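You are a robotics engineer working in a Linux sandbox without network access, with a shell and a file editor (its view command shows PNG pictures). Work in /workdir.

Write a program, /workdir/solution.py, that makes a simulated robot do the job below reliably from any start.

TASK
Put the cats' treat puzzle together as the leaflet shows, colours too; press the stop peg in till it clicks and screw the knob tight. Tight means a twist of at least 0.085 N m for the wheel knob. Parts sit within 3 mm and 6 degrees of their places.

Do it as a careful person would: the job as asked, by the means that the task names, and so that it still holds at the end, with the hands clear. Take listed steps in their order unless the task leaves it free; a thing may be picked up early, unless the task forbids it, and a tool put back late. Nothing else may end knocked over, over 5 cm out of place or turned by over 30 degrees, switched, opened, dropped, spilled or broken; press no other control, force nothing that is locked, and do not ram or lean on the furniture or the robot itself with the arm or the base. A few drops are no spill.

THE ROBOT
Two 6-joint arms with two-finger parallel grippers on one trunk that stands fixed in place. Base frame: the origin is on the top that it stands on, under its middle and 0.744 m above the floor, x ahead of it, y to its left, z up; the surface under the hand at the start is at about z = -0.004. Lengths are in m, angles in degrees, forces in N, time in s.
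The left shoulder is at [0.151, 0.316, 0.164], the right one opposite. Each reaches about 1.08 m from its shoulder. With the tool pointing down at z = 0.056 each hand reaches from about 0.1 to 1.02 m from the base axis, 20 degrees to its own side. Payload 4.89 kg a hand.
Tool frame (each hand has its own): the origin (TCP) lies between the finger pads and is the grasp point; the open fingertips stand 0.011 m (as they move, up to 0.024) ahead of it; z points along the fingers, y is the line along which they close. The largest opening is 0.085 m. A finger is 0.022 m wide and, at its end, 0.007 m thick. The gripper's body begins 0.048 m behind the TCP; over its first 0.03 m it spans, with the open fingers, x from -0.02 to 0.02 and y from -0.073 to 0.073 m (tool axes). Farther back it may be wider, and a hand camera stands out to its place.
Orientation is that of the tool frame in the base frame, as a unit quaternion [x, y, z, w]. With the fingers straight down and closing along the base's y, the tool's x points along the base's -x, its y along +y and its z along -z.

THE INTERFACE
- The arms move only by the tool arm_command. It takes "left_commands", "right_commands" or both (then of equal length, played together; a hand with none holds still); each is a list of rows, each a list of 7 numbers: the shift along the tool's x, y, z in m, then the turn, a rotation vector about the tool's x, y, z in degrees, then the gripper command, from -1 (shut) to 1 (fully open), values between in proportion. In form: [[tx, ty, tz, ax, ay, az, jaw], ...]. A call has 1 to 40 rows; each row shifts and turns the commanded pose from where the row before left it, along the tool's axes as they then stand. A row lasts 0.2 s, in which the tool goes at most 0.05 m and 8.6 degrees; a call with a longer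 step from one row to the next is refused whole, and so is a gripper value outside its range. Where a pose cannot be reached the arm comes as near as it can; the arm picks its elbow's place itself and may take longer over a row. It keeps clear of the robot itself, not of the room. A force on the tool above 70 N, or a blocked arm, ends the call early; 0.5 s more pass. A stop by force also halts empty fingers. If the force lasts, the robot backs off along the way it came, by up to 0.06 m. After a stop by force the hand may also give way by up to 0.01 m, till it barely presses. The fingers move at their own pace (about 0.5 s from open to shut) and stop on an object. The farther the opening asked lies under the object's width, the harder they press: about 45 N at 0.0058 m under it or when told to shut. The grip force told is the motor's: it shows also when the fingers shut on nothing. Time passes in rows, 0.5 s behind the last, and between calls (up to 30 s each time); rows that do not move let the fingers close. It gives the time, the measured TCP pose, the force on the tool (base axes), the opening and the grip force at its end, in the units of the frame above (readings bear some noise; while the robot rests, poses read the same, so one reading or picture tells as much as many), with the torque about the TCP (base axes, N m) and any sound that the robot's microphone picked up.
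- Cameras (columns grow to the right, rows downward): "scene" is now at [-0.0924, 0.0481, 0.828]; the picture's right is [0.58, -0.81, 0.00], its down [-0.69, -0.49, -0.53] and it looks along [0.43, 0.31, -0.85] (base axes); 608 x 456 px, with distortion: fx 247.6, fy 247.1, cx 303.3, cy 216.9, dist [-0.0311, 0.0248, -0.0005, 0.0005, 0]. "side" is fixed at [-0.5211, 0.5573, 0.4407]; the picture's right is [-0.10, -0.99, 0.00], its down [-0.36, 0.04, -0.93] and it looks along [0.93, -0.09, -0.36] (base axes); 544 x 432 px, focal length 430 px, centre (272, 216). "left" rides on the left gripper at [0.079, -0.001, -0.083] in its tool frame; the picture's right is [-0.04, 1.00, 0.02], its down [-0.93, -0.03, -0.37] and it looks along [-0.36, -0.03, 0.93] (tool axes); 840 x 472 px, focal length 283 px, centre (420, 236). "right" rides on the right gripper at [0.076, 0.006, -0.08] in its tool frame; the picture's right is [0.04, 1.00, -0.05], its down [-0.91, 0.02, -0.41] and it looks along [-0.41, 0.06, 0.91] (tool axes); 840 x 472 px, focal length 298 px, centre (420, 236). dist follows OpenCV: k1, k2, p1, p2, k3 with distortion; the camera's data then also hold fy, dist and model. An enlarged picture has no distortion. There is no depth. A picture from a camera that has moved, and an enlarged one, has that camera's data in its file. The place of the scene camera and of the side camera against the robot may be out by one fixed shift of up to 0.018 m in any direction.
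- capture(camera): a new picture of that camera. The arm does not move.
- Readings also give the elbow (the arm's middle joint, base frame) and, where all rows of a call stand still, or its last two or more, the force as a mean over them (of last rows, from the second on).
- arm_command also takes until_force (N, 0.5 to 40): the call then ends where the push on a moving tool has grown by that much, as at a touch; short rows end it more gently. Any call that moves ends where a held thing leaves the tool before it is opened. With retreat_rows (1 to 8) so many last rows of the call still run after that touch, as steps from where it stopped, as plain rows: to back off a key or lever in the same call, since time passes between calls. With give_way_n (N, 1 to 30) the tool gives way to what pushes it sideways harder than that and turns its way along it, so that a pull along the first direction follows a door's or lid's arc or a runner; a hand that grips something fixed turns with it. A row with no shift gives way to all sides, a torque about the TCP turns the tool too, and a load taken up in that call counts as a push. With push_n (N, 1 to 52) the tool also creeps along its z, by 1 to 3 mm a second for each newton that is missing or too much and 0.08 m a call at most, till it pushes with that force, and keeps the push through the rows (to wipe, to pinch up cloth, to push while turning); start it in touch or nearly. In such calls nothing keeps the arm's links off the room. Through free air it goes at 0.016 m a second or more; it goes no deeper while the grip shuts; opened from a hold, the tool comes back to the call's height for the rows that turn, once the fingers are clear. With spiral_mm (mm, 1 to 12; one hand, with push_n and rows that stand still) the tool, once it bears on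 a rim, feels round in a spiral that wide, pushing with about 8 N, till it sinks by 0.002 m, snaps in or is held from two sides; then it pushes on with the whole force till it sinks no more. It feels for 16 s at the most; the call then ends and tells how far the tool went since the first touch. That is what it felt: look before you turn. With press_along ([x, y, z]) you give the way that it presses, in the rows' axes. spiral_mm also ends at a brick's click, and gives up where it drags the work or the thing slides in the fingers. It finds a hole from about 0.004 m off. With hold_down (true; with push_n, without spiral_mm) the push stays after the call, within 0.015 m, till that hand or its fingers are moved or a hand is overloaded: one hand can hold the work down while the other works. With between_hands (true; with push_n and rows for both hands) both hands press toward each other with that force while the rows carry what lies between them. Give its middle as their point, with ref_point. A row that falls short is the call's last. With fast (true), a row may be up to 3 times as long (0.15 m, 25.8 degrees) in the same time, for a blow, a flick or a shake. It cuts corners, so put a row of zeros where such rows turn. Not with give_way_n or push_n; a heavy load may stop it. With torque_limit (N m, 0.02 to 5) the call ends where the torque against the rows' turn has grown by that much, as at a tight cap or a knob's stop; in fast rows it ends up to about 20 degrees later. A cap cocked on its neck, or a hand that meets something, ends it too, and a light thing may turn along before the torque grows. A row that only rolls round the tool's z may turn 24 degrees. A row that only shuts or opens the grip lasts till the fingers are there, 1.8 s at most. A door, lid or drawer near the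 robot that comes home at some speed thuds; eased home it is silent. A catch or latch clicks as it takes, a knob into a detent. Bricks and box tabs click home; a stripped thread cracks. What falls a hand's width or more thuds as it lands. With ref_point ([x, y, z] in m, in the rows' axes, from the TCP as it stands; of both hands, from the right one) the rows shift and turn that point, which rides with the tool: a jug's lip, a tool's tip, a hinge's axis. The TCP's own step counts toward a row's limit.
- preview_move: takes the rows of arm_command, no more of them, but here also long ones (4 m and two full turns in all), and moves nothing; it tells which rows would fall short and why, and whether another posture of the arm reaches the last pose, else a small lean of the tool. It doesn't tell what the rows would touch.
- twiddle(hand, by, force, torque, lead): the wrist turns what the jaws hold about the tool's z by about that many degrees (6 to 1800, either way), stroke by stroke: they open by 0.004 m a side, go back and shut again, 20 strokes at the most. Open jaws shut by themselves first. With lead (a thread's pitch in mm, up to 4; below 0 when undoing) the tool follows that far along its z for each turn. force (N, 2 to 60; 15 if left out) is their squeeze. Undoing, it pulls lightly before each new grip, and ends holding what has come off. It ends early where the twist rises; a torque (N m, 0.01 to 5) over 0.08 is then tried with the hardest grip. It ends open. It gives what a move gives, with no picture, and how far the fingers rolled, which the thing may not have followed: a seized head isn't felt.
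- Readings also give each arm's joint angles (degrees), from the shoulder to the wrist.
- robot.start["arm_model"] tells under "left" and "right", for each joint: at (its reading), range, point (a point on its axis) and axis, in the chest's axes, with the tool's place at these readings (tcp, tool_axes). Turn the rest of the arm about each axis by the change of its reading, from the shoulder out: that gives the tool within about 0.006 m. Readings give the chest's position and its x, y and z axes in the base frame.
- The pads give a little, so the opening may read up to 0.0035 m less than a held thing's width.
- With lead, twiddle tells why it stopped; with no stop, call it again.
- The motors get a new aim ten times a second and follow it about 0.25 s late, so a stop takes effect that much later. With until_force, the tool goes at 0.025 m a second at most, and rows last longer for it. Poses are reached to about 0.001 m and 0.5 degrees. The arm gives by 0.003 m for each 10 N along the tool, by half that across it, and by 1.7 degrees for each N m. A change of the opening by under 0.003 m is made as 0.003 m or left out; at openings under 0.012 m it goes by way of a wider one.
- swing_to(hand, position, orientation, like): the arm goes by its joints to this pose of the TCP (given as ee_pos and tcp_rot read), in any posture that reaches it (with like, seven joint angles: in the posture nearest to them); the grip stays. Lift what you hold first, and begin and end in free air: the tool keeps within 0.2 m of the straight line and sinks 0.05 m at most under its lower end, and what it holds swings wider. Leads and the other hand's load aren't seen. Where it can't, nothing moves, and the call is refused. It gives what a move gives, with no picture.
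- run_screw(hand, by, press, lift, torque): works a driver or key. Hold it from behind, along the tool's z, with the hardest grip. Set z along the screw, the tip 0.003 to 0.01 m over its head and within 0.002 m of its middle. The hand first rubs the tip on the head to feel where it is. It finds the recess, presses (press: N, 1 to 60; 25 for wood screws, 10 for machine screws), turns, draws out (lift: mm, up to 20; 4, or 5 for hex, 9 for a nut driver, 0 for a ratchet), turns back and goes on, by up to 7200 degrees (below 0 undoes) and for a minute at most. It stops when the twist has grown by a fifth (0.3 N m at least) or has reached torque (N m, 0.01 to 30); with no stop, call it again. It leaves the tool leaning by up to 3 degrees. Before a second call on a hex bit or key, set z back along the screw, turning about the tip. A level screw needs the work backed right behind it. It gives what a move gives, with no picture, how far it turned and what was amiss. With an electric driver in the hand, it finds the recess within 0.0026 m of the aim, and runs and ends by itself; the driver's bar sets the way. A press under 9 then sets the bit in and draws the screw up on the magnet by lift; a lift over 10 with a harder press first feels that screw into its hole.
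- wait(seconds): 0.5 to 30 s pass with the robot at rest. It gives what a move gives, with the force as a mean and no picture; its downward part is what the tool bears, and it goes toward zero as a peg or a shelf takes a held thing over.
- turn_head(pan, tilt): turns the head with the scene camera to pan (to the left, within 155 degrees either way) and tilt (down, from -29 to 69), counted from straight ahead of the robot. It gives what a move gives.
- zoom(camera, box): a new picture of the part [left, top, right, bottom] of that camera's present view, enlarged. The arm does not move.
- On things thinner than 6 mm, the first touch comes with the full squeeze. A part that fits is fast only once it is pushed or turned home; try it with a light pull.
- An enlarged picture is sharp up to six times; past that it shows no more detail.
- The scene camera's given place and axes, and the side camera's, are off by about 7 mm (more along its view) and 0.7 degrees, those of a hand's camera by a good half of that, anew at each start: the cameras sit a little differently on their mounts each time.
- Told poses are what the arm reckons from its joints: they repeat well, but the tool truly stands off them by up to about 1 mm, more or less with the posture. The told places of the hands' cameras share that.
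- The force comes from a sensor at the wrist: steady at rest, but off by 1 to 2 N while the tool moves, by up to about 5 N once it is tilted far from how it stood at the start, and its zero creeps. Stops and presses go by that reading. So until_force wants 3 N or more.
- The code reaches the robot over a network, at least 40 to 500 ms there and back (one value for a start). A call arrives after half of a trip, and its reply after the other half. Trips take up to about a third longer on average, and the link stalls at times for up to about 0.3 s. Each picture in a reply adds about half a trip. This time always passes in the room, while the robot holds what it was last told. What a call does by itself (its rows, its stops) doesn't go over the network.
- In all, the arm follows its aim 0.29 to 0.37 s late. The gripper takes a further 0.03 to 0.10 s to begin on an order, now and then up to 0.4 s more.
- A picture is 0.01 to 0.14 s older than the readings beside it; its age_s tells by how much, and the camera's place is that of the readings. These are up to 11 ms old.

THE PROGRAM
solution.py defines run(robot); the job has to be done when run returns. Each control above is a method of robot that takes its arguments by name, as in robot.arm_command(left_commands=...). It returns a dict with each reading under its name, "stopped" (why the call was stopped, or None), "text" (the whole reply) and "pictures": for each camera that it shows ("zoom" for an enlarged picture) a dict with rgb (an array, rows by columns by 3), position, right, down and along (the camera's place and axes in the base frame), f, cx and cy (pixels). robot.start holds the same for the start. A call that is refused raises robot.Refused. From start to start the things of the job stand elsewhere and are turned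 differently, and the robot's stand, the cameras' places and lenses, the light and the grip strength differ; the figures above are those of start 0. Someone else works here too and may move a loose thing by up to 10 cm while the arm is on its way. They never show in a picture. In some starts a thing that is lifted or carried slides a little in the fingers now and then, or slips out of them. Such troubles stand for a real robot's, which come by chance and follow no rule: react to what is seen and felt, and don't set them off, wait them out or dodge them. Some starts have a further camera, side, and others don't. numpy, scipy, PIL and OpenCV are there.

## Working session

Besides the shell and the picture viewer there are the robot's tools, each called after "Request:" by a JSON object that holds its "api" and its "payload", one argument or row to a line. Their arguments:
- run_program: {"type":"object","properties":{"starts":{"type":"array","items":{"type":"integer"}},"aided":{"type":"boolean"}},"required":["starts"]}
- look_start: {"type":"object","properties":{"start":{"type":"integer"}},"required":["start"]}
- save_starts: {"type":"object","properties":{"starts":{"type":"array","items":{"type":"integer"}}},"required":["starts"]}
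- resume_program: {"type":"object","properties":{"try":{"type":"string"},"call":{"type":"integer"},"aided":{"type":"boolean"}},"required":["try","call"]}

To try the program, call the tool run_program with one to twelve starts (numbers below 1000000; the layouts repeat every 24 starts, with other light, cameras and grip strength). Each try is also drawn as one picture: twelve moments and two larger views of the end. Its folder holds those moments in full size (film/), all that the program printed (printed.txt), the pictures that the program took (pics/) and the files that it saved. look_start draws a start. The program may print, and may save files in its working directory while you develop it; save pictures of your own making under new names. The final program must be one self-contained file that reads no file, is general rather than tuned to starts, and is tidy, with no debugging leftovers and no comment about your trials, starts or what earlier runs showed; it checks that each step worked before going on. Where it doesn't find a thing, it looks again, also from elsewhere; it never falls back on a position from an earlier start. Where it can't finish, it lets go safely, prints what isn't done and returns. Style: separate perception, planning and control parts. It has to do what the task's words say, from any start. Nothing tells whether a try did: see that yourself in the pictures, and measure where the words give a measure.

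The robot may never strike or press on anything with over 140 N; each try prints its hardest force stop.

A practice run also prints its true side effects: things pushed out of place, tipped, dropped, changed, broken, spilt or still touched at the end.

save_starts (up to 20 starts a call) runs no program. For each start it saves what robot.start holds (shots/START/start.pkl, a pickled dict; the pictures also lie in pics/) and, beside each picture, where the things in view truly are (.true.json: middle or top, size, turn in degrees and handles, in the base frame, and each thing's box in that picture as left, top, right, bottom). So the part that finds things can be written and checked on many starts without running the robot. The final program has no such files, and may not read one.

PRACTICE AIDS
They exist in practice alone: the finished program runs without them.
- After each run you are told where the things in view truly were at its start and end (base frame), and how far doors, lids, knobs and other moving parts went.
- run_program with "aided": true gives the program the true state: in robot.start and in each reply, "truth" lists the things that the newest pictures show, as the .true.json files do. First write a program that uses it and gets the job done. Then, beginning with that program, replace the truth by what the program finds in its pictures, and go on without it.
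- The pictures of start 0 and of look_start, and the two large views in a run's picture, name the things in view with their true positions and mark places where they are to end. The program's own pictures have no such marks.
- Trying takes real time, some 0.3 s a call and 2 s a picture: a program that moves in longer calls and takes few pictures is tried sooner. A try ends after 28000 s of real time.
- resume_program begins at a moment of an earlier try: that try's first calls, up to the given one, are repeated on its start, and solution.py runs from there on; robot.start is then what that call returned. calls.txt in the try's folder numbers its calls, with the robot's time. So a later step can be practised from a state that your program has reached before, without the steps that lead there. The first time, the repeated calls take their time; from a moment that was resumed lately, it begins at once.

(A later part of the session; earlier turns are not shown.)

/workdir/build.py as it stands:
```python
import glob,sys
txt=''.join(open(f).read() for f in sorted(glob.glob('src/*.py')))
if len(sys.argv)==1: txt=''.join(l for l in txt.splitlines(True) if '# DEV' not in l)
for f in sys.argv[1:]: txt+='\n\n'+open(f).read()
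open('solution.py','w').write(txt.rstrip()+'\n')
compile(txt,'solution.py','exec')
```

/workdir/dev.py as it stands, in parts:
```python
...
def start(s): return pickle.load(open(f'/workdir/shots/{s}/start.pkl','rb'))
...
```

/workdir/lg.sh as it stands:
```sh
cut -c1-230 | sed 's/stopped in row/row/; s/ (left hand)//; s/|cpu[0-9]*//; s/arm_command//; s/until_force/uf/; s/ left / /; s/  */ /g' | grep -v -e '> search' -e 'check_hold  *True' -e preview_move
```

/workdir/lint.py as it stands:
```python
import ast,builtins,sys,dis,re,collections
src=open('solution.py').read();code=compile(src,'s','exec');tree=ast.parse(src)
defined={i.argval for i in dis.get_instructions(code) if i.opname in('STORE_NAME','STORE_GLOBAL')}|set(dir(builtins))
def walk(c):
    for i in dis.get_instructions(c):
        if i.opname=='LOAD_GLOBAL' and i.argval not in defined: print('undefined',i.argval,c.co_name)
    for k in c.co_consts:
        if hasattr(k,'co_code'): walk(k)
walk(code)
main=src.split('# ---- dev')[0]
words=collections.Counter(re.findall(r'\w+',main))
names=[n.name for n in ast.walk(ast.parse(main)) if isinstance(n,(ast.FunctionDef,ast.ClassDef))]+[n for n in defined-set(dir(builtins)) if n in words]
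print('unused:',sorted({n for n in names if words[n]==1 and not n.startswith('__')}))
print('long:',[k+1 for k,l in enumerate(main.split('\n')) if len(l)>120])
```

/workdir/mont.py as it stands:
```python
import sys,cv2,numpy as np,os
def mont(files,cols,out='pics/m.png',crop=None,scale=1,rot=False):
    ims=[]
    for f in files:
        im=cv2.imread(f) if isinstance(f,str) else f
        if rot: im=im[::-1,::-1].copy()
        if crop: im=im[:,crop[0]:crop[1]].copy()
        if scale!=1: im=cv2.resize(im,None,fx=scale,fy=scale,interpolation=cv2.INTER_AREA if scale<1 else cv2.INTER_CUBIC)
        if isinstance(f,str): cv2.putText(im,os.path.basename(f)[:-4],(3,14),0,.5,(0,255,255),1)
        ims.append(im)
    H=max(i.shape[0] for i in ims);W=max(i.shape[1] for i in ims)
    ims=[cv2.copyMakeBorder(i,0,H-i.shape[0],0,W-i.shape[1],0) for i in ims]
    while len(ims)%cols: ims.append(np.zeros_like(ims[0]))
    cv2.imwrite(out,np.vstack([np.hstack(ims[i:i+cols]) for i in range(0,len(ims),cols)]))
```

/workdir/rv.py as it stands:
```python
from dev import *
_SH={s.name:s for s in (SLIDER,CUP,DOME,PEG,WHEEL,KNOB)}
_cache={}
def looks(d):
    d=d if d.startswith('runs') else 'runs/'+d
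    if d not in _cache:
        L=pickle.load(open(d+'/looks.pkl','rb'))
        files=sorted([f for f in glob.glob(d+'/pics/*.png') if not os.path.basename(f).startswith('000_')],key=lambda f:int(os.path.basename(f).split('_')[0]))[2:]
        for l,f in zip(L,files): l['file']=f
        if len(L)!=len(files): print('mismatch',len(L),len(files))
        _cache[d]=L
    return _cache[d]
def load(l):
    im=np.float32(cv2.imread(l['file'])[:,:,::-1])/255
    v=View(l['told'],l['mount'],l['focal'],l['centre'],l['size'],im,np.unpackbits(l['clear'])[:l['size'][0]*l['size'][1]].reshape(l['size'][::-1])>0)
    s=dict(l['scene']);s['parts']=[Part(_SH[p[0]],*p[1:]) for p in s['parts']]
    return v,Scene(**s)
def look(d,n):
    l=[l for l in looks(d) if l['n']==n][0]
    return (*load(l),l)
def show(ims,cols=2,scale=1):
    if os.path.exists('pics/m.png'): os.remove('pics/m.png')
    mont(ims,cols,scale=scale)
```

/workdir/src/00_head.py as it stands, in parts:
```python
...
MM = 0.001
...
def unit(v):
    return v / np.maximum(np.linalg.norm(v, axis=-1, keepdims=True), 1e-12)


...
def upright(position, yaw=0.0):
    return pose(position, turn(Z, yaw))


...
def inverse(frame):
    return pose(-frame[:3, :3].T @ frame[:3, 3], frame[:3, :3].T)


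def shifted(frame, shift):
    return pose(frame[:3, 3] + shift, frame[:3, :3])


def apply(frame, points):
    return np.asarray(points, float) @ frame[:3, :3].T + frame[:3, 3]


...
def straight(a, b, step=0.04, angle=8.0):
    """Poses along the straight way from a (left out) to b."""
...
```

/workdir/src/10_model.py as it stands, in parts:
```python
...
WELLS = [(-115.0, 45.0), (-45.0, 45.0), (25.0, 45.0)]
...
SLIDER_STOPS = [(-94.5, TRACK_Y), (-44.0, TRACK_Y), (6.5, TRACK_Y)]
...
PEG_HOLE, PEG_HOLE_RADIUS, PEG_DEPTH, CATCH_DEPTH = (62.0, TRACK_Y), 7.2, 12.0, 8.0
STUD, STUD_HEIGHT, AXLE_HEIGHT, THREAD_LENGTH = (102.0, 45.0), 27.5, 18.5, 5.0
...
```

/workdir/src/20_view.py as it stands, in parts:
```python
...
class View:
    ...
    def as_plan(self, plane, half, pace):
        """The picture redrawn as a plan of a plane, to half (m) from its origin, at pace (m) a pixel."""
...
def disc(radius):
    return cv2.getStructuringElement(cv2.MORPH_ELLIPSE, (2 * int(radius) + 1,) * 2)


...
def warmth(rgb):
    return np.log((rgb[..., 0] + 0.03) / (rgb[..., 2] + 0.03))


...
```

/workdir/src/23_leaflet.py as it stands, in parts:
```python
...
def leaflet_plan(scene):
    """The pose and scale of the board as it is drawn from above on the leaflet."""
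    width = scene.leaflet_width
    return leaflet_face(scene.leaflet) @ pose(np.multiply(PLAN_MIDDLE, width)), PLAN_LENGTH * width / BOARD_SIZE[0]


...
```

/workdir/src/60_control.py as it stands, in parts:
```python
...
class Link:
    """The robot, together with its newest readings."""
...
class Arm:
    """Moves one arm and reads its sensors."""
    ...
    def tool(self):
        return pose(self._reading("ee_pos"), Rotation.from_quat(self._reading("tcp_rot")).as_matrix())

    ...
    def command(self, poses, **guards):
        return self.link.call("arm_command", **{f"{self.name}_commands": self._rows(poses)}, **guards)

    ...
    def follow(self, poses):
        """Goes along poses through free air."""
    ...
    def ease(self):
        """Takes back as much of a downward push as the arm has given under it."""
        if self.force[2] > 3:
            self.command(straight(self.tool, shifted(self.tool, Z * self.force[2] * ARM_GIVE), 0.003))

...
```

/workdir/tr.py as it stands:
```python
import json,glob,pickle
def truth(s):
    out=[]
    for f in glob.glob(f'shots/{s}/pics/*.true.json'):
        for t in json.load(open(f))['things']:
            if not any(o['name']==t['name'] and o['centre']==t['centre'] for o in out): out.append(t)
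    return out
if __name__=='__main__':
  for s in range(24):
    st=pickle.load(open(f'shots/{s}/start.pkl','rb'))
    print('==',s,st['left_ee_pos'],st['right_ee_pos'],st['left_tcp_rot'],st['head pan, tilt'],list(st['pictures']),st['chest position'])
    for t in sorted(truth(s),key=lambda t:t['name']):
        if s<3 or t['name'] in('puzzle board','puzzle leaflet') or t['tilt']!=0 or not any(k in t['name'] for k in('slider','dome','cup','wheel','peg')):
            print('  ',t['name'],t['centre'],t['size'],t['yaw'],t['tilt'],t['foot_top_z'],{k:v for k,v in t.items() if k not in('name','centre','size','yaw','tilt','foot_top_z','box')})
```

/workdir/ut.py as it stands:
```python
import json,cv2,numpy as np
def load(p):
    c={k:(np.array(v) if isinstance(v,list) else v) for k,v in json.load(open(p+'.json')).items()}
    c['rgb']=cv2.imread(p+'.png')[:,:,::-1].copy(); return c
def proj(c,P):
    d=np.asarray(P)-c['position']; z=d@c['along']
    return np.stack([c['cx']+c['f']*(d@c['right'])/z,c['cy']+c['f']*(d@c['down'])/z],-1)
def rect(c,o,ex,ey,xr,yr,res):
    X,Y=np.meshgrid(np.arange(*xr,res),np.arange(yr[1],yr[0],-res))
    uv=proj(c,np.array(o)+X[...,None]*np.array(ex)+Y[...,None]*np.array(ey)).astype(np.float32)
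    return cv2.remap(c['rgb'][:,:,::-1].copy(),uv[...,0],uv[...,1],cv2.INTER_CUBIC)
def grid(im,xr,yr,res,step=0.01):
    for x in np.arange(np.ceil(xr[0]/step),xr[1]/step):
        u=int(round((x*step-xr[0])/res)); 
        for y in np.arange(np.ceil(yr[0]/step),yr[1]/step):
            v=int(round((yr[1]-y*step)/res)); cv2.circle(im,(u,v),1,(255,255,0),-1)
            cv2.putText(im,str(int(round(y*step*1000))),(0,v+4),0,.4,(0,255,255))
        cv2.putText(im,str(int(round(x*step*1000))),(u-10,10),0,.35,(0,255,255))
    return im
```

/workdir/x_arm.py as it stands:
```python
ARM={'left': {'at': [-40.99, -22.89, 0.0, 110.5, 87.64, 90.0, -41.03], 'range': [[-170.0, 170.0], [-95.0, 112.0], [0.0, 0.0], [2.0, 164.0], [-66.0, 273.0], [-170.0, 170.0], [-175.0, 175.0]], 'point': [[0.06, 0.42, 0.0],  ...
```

```bash
cd /workdir && python3 judge.py 033; grep -B14 -A8 'SETBACK.*\(sticks\|not go in\)' runs/033_start62/log.txt | sh lg.sh; grep -B4 -A1 'passed its limit' runs/033_start69/log.txt | sh lg.sh; grep -h -B2 'slid in' runs/033*/log.txt | sh lg.sh | grep hand
```

```text
start56 slider 0.8 z-0.6 3° | peg 0.6 z-0.4 | cup 0.9 z-0.4 | dome 0.9 z-1.5 | wheel 0.6 z-0.8 0° | knob 0.6 z-0.1 ryb/bry
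start60 slider 1.6 z-0.6 3° | peg 0.4 z-0.1 | cup 1.1 z-0.1 | dome 1.1 z-0.9 | wheel 0.3 z+0.2 1° | knob 0.3 z+0.2 byr/rby
start61 slider 1.1 z-0.2 2° | peg 0.4 z-0.1 | cup 1.0 z-0.1 | dome 1.0 z-0.3 | wheel 0.1 z+0.4 0° | knob 0.1 z+0.7 rby/yrb
start62 slider 1.6 z-0.0 2° | peg 0.6 z-0.2 | cup 0.3 z-0.2 | dome 0.3 z-0.7 | wheel 1.2 z-0.0 1° | knob 0.2 z+0.5 byr/rby
start63 slider 2.0 z-0.6 2° | peg 0.6 z-0.3 | cup 0.4 z-0.3 | dome 0.9 z-0.7 | wheel 0.3 z-0.3 0° | knob 0.3 z+0.6 ryb/bry
start64 slider 0.4 z-0.9 1° | peg 0.1 z-0.2 | cup 0.8 z-0.2 | dome 0.8 z-1.5 | wheel 0.8 z+0.0 0° | knob 0.8 z-0.4 byr/rby
start65 slider 1.3 z-0.5 0° | peg 0.2 z+0.6 | cup 0.8 z-0.4 | dome 0.6 z-0.3 | wheel 0.6 z+0.2 0° | knob 0.6 z+0.1 byr/rby
start66 slider 1.8 z-0.8 2° | peg 0.2 z-0.3 | cup 0.5 z-0.3 | dome 1.5 z-1.1 | wheel 0.8 z-0.4 1° | knob 0.2 z+0.1 ryb/bry
start67 slider 1.4 z-0.5 3° | peg 0.4 z-0.1 | cup 0.5 z-0.1 | dome 1.0 z-0.8 | wheel 0.3 z+0.2 1° | knob 0.3 z+0.3 byr/rby
start68 slider 1.0 z-0.3 1° | peg 0.4 z+0.9 | cup 0.4 z-0.1 | dome 0.8 z-0.4 | wheel 0.4 z-0.7 0° | knob 0.4 z-0.4 ryb/bry
start69 slider 0.9 z+0.3 1° | peg 0.4 z+0.9 | cup 0.4 z+0.9 | dome 1.4 z-0.2 | wheel 0.3 z+0.1 2° | knob 0.3 z+0.9 ryb/bry
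start70 slider 0.9 z-0.3 1° | peg 0.6 z-0.1 | cup 0.3 z-0.1 | dome 0.9 z-1.5 | wheel 0.7 z-0.7 0° | knob 0.7 z-0.5 byr/rby
[133|203s] > insert yellow slider
[136|207s] track_board yellow slider True err [-0.12 0.05] 0.1 z -0.3
[137|207s] in hand: expected err [ 1.03 -2.18 -1.67] yaw 1.9 tilt 4/0.1 sc 1.00 | fit err [ 1.14 -1.2 -1.85] yaw 0.3 tilt 4/0.5 sc 0.93 True
[140|209s] track_board yellow slider True err [-0.11 0.2 ] 0.0 z -0.3
[141|209s] in hand: expected err [ 0.51 -1.85 -2.06] yaw 0.1 tilt 4/0.1 sc 1.00 | fit err [ 0.79 -1.45 -1.75] yaw 0.0 tilt 4/0.3 sc 0.90 True
[143|213s] {'uf': 4} [0.3215, 0.3125, 0.0606] F [0.0, 0.7, 0.7] open 0.0185 ['row 4: FORCE']
[143|213s] lower short -0.2
[145|217s] > slide_home yellow slider
[147|219s] approach yellow slider tilt 0
[148|219s] track_board True err [-0.27 0.16] 0.0 z -0.3
[149|219s] inspect yellow slider True err [ 0.2 -0.44 -0.61] yaw 0.1 tilt 0/0.0 sc 0.96
[155|231s] {'uf': 5.0} [0.3475, 0.3458, 0.0612] F [-0.4, 0.0, 0.5] open 0.0226 ['row 3: FORCE']
[158|236s] !! SETBACK the yellow slider sticks in the track
[158|236s] > slide_home yellow slider
[160|237s] approach yellow slider tilt 0
[161|237s] track_board True err [-0.29 -0.55] -0.2 z -0.3
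[162|237s] inspect yellow slider True err [ 0.01 -0.38 -0.49] yaw -0.6 tilt 0/0.0 sc 0.95
[174|260s] track_board True err [-0.56 -0.9 ] -0.3 z -0.3
[175|260s] inspect yellow slider True err [-0.07 -0.76 -0.44] yaw -0.7 tilt 0/0.0 sc 0.88
[175|260s] check_seat yellow slider off [-0.94 -0.72 -0.03] -1.4
[175|260s] > complete red slider
--
[404|551s] inspect yellow dome True err [-0.76 -0.38 0.49] yaw 0.0 tilt 0/0.0 sc 1.00
[407|555s] inspect yellow dome True err [-0.38 -0.19 0.67] yaw 0.0 tilt 0/0.0 sc 1.00
[410|559s] > insert yellow dome
[413|563s] track_board yellow dome True err [-0.71 -0.56] -0.3 z -0.3
[414|563s] in hand: expected err [-0.26 0.17 0.87] yaw 0.0 tilt 0/0.1 sc 1.00 | fit err [-0.31 -0. 0.83] yaw 0.0 tilt 0/0.1 sc 0.98 True
[417|566s] track_board yellow dome True err [-0.63 -0.45] -0.4 z -0.3
[418|566s] in hand: expected err [ 0.09 -0.2 0.43] yaw 0.0 tilt 0/0.1 sc 1.00 | fit err [-0.06 -0.04 0.28] yaw 0.0 tilt 0/0.3 sc 0.97 True
[420|570s] {'uf': 4} [0.4286, 0.2991, 0.0811] F [0.3, 0.6, 1.4] open 0.0152 ['row 7: FORCE']
[421|572s] {'uf': 8} [0.4286, 0.2987, 0.081] F [0.5, 1.2, 1.5] open 0.0152 ['row 5: FORCE']
[422|574s] {'uf': 12} [0.4289, 0.2989, 0.081] F [0.4, 0.9, 1.8] open 0.0152 ['row 7: FORCE']
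[423|576s] {'uf': 16} [0.4284, 0.2986, 0.081] F [0.7, 0.9, 1.6] open 0.0152 ['row 7: FORCE']
[423|576s] lower short 5.8
[423|576s] !! SETBACK the yellow dome does not go in
[424|578s] > set_aside 
[427|581s] in hand: expected err [-0.42 -0.24 6.98] yaw 0.0 tilt 0/0.1 sc 1.00 | fit err [ 0.14 -0.08 0.96] yaw 0.0 tilt 0/1.8 sc 0.97 False
[427|581s] check_hold False grip 48.2 err [ 0.14 -0.08 0.96] yaw 0.0 tilt 0/1.8 sc 1.00 open -1.3
[432|591s] {'uf': 3.0} [0.3051, 0.1703, 0.0456] F [0.2, 0.8, 1.3] open 0.0152 ['row 22: FORCE']
[435|595s] inspect yellow dome True err [-0.44 0.42 0.26] yaw 0.0 tilt 0/0.0 sc 1.00
[435|595s] > take yellow dome
[438|597s] approach yellow dome tilt 0
[439|597s] inspect yellow dome True err [-0.67 0.3 0.76] yaw 0.0 tilt 0/0.0 sc 1.00
[228|315s] track_board True err [-1.11 -1.16] 0.2 z 0.3
[232|322s] {'uf': 3.0} [0.237, 0.0908, 0.0633] F [-0.2, 0.0, 0.7] open 0.0 ['row 10: FORCE']
[233|325s] {'push_n': 20} [0.2374, 0.0903, 0.0629] F [-4.0, 3.5, 20.5] open 0.0 []
[234|327s] {'push_n': 35} [0.2377, 0.0901, 0.0618] F [-6.5, 3.2, 34.0] open 0.0 []
[235|328s] {'push_n': 45} [0.2377, 0.0905, 0.0577] F [0.2, -0.3, 2.2] open 0.0 ['heard: snap', 'row 4: the force on the tool passed its limit at 82 N (the readings are from after the
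[237|332s] {'uf': 3.0} [0.2364, 0.0909, 0.0577] F [-0.7, -0.7, 0.6] open 0.0 ['row 7: FORCE']
[180|299s] in hand: expected err [ 0.21 -1.07 3.88] yaw -1.4 tilt 0/0.2 sc 1.00 | fit err [ 0.48 -1.57 -2.67] yaw -0.2 tilt 0/1.2 sc 0.95 False
[288|471s] in hand: expected err [-0.51 -0.57 -5.51] yaw 0.0 tilt 0/0.3 sc 1.00 | fit err [-0.52 0.14 0.6 ] yaw 0.0 tilt 0/0.5 sc 0.93 False
[149|199s] in hand: expected err [-0.64 -0.38 -1.07] yaw -6.2 tilt 0/0.3 sc 1.00 | fit err [-0.1 -0.57 -0.5 ] yaw 0.1 tilt 0/0.3 sc 0.97 False
[93|157s] in hand: expected err [ 0.88 -0.08 4.15] yaw -6.8 tilt 2/0.4 sc 1.00 | fit err [ 1.29 -1.12 -1.74] yaw -0.6 tilt 2/0.9 sc 1.00 False
[331|545s] in hand: expected err [-3.49 1.04 0.48] yaw 0.0 tilt 4/0.3 sc 1.00 | fit err [ 0.83 0.02 -6.2 ] yaw 0.0 tilt 4/4.6 sc 0.81 False
```

```bash
cd /workdir && cat x_arm.py | head -30; cat x_test.py | head -30; python3 - <<'E'
from dev import *
rows=[]
for d in sorted(glob.glob('runs/026*')+glob.glob('runs/031*')+glob.glob('runs/033*')):
    L=pickle.load(open(d+'/looks.pkl','rb'))
    l=max(L[-14:],key=lambda l:(len(l['truth'] or []),l['n']));T=l['truth'];scale=l['scene']['scale'];s=scale/MM
    g=lambda n:[t for t in T if t['name'].endswith(n)]
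    b=g('board')[0];F0=upright([*b['centre'][:2],0],b['yaw'])
    loc=lambda t,F:apply(inverse(F),t['centre'])[:2]/MM
    fixed=[(t,min(WELLS,key=lambda w:np.linalg.norm(loc(t,F0)-np.multiply(w,s)))) for t in g('cup')]+[(t,STUD) for t in g('knob')]+[(t,PEG_HOLE) for t in g('peg')]+[(b,(0,0))]
    x=least_squares(lambda x:np.concatenate([loc(t,F0@upright([x[0]*MM,x[1]*MM,0],x[2]))-np.multiply(w,s) for t,w in fixed]),np.zeros(3),loss='cauchy').x;F=F0@upright([x[0]*MM,x[1]*MM,0],x[2])
    P=sorted(g('slider'),key=lambda t:loc(t,F)[0])
    if len(P)==3: rows.append(np.r_[np.concatenate([loc(t,F)-np.multiply(w,s) for t,w in zip(P,SLIDER_STOPS)]),s])
rows=np.array(rows);print(rows.mean(0),rows.std(0),rows.min(0),rows.max(0),sep='\n')
print(T[1])
E
```

```text
ARM={'left': {'at': [-40.99, -22.89, 0.0, 110.5, 87.64, 90.0, -41.03], 'range': [[-170.0, 170.0], [-95.0, 112.0], [0.0, 0.0], [2.0, 164.0], [-66.0, 273.0], [-170.0, 170.0], [-175.0, 175.0]], 'point': [[0.06, 0.42, 0.0], [0.1505, 0.3158, 0.0], [0.1505, 0.3158, 0.0], [-0.0602, 0.3063, 0.3916], [0.2355, 0.5632, 0.4079], [0.3188, 0.4674, 0.4079], [0.3943, 0.533, 0.3079]], 'axis': [[0.0, 0.0, -1.0], [-0.656, 0.7548, 0.0], [0.0, 0.0, 0.0], [-0.656, 0.7548, 0.0], [0.656, -0.7548, 0.0], [0.7548, 0.656, 0.0005], [-0.0003, -0.0003, 1.0]], 'slides': [False, False, False, False, False, False, False], 'tcp': [0.3943, 0.533, 0.1659], 'tool_axes': [[-1.0, 0.0006, -0.0003], [0.0006, 1.0, 0.0003], [0.0003, 0.0003, -1.0]]}, 'right': {'at': [39.3, 19.69, 0.0, 70.95, 90.63, 89.98, 39.27], 'range': [[-170.0, 170.0], [-95.0, 112.0], [0.0, 0.0], [2.0, 164.0], [-66.0, 273.0], [-170.0, 170.0], [-175.0, 175.0]], 'point': [[0.06, -0.42, 0.0], [-0.0274, -0.3132, 0.0], [-0.0274, -0.3132, 0.0], [0.1664, -0.3239, 0.4002], [0.4697, -0.0756, 0.3958], [0.3893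, 0.0226, 0.3958], [0.4666, 0.086, 0.2958]], 'axis': [[0.0, 0.0, 1.0], [-0.6333, 0.7739, 0.0], [0.0, 0.0, 0.0], [-0.6333, 0.7739, 0.0], [0.6333, -0.7739, 0.0], [-0.7739, -0.6333, 0.0002], [-0.0005, 0.0002, -1.0]], 'slides': [False, False, False, False, False, False, False], 'tcp': [0.4666, 0.086, 0.1537], 'tool_axes': [[-1.0, -0.0004, 0.0005], [-0.0004, 1.0, 0.0002], [-0.0005, 0.0002, -1.0]]}}
def run(robot):
    robot.start.setdefault('arm_model',ARM)
    link=Link(robot);arm=Arm(link,'left');arm.asked_opening=arm.opening
    def st(tag,r):
        T=robot.capture(camera='left')['truth']
        print(tag,'tq',r['left_ft_torque'][2],'yaw %.1f'%yaw_of(arm.tool),[t['yaw'] for t in T if t['name'] in('puzzle board','wheel knob')],*re.findall('heard.*',r['text']))
    st('start',link.readings)
    arm.set_jaws(0.038);st('open',link.readings)
    arm.set_jaws(0.019);st('shut',link.readings)
    for k in range(4):
        r=arm.command([arm.tool@upright(0*Z,a) for a in (0.7,1.4)]);st('on',r)
    for k in range(6):
        r=arm.command([arm.tool@upright(0*Z,-a) for a in (2,4,6,8)]);st('undo',r)
    for k in range(11):
        r=arm.command([arm.tool@upright(0*Z,a) for a in (1,2,3,4,4.5)]);st('on',r)
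[-0.278 -0.254 -0.327 -0.184 -0.258 -0.09   0.981]
[0.609 0.507 0.563 0.593 0.701 0.584 0.05 ]
[-1.51  -1.221 -1.986 -1.228 -1.532 -1.304  0.924]
[1.062 0.671 0.983 1.171 1.434 1.108 1.07 ]
{'name': 'blue slider', 'centre': [0.432, 0.315, 0.04], 'size': [0.046, 0.041, 0.032], 'yaw': -149.0, 'tilt': 0, 'foot_top_z': [0.024, 0.055]}
```

```bash
cd /workdir && python3 - <<'E'
from rv import *
L=looks('033_start65')
l=[l for l in L if 'read_leaflet' in l['by']][0]
v,sc=load(l)
frame,scale=leaflet_plan(sc)
plan=v.as_plan(frame,190*scale,0.25*scale)
g=plan.image
m=(warmth(g)>np.median(warmth(g[:40]))+0.3).astype(np.uint8)
m=cv2.morphologyEx(m,cv2.MORPH_OPEN,disc(3))
c=max(cv2.findContours(m,cv2.RETR_EXTERNAL,cv2.CHAIN_APPROX_NONE)[0],key=cv2.contourArea)
q=cv2.approxPolyDP(cv2.convexHull(c),30,True)[:,0].astype(np.float32)
pts=c[:,0].astype(np.float32)
lines=[]
for a,b in zip(q,np.roll(q,-1,0)):
    t=unit(b-a);n=t[::-1]*[1,-1];k=(abs((pts-a)@n)<10)&((pts-a)@t>30)&((b-pts)@t>30)
    vx,vy,x0,y0=cv2.fitLine(pts[k],cv2.DIST_HUBER,0,0.01,0.01)[:,0];lines.append(np.cross([x0,y0,1],[x0+vx,y0+vy,1]))
q=np.array([(lambda p:p[:2]/p[2])(np.cross(lines[i-1],lines[i])) for i in range(4)],np.float32)
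dst=np.float32([[700+np.sign(p[0]-q[:,0].mean())*600,420+np.sign(p[1]-q[:,1].mean())*380] for p in q])
im=cv2.warpPerspective((g[...,::-1]*255).astype(np.uint8),cv2.getPerspectiveTransform(q,dst),(1400,840))
for p in SLIDER_STOPS+WELLS+[PEG_HOLE,STUD,(STUD[0]+27,STUD[1])]:
    cv2.drawMarker(im,(int(700+4*p[0]),int(420-4*p[1])),(255,255,255),cv2.MARKER_CROSS,90,1)
show([im],1,1)
E
```

```text
(no output)
```

View /workdir/pics/m.png

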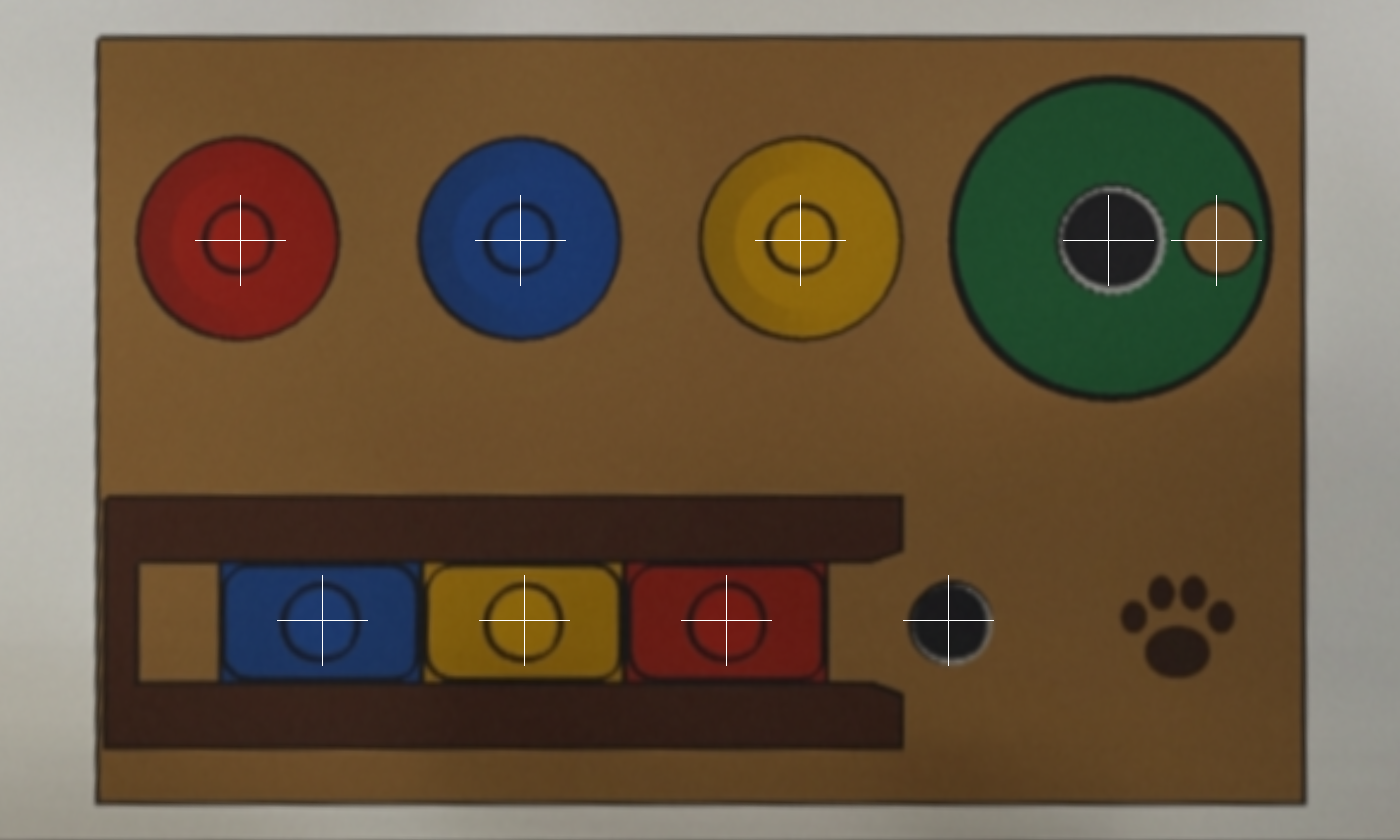

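```bash
cd /workdir && cat > x_test.py <<'E'
def run(robot):
    robot.start.setdefault('arm_model',ARM)
    link=Link(robot);arm=Arm(link,'left');arm.asked_opening=0.0
    print(arm.tool[:3,3],arm.force)
    for d in (6,3,2,2,2,2):
        r=arm.command(straight(arm.tool,shifted(arm.tool,-Z*d*MM),0.0007)+[shifted(arm.tool,-Z*d*MM)]*2)
        print(d,arm.tool[:3,3],arm.force,r['stopped'],*re.findall('heard.*',r['text']))
        if link.clicks: break
    arm.ease();print(arm.tool[:3,3],arm.force)
    arm.follow([shifted(arm.tool,Z*0.03)])
E
python3 build.py x_arm.py x_test.py
```

```text
(no output)
```

Request:
{"api": "resume_program", "payload": {
  "try": "033_start69",
  "call": 232,
  "aided": true
}}

```text
start 69: the program ran to its end; ended at 337 s after 8 calls; force stops 1, the hardest at 92 N; side effects: none; picture: runs/034_start69/film.png
truly, at the start (base frame, m): puzzle board middle [0.293, 0.145, 0.017], turned -98.0 degrees; red slider middle [0.361, 0.491, 0.008], turned -85.0 degrees; treat cup middle [0.148, 0.188, 0.006], turned -109.0 degrees; red dome middle [0.114, -0.181, 0.009], turned -99.0 degrees; yellow slider middle [0.17, -0.226, 0.008], turned -97.0 degrees; treat cup middle [0.337, 0.324, 0.006], turned -111.0 degrees; yellow dome middle [0.412, 0.355, 0.009], turned -125.0 degrees; blue slider middle [0.183, -0.093, 0.008], turned -105.0 degrees; treat cup middle [0.181, 0.425, 0.006], turned -62.0 degrees; blue dome middle [0.385, 0.583, 0.009], turned -112.0 degrees; treat wheel middle [0.292, -0.136, 0.0], turned -106.0 degrees; stop peg middle [0.235, -0.259, 0.006], turned -124.0 degrees; wheel knob middle [0.255, -0.398, 0.0], turned -71.0 degrees; puzzle leaflet middle [0.576, 0.076, 0.116], turned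 -81.0 degrees
truly, at the end (base frame, m): puzzle board middle [0.293, 0.145, 0.017], turned -98.0 degrees; red slider middle [0.258, 0.241, 0.033], turned -96.0 degrees; treat cup middle [0.148, 0.188, 0.006], turned -109.0 degrees; red dome middle [0.114, -0.181, 0.009], turned -99.0 degrees; yellow slider middle [0.251, 0.194, 0.033], turned -96.0 degrees; treat cup middle [0.337, 0.324, 0.006], turned -111.0 degrees; yellow dome middle [0.412, 0.355, 0.009], turned -125.0 degrees; blue slider middle [0.245, 0.145, 0.033], turned -97.0 degrees; treat cup middle [0.181, 0.425, 0.006], turned -62.0 degrees; blue dome middle [0.385, 0.583, 0.009], turned -112.0 degrees; treat wheel middle [0.292, -0.136, 0.0], turned -106.0 degrees; stop peg middle [0.238, 0.093, 0.02], turned -152.0 degrees; wheel knob middle [0.255, -0.398, 0.0], turned -71.0 degrees; puzzle leaflet middle [0.576, 0.076, 0.116], turned -81.0 degrees
[0.2371 0.0909 0.0633] [-0.2  0.   0.7]
6 [0.2373 0.0907 0.063 ] [-3.5  2.7 17.1] None
3 [0.2374 0.0907 0.0626] [-4.3  1.8 25.4] None
2 [0.2372 0.0898 0.0622] [-5.3  1.8 31.7] None
2 [0.2372 0.0898 0.062 ] [-5.8  2.1 34.1] None
2 [0.2373 0.0896 0.0613] [-7.1  3.  40. ] None
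2 [0.2375 0.0905 0.0577] [ 1.  -0.7  3.6] stopped in row 5 (left hand): the force on the tool passed its limit at 92 N (the readings are from after the stop); the commanded pose is now the measured one heard: snap
[0.2372 0.0907 0.0584] [-0.2 -0.3  1.2]
```

```bash
cd /workdir && python3 build.py x_log.py && python3 lint.py
```

```text
unused: ['run']
long: []
```

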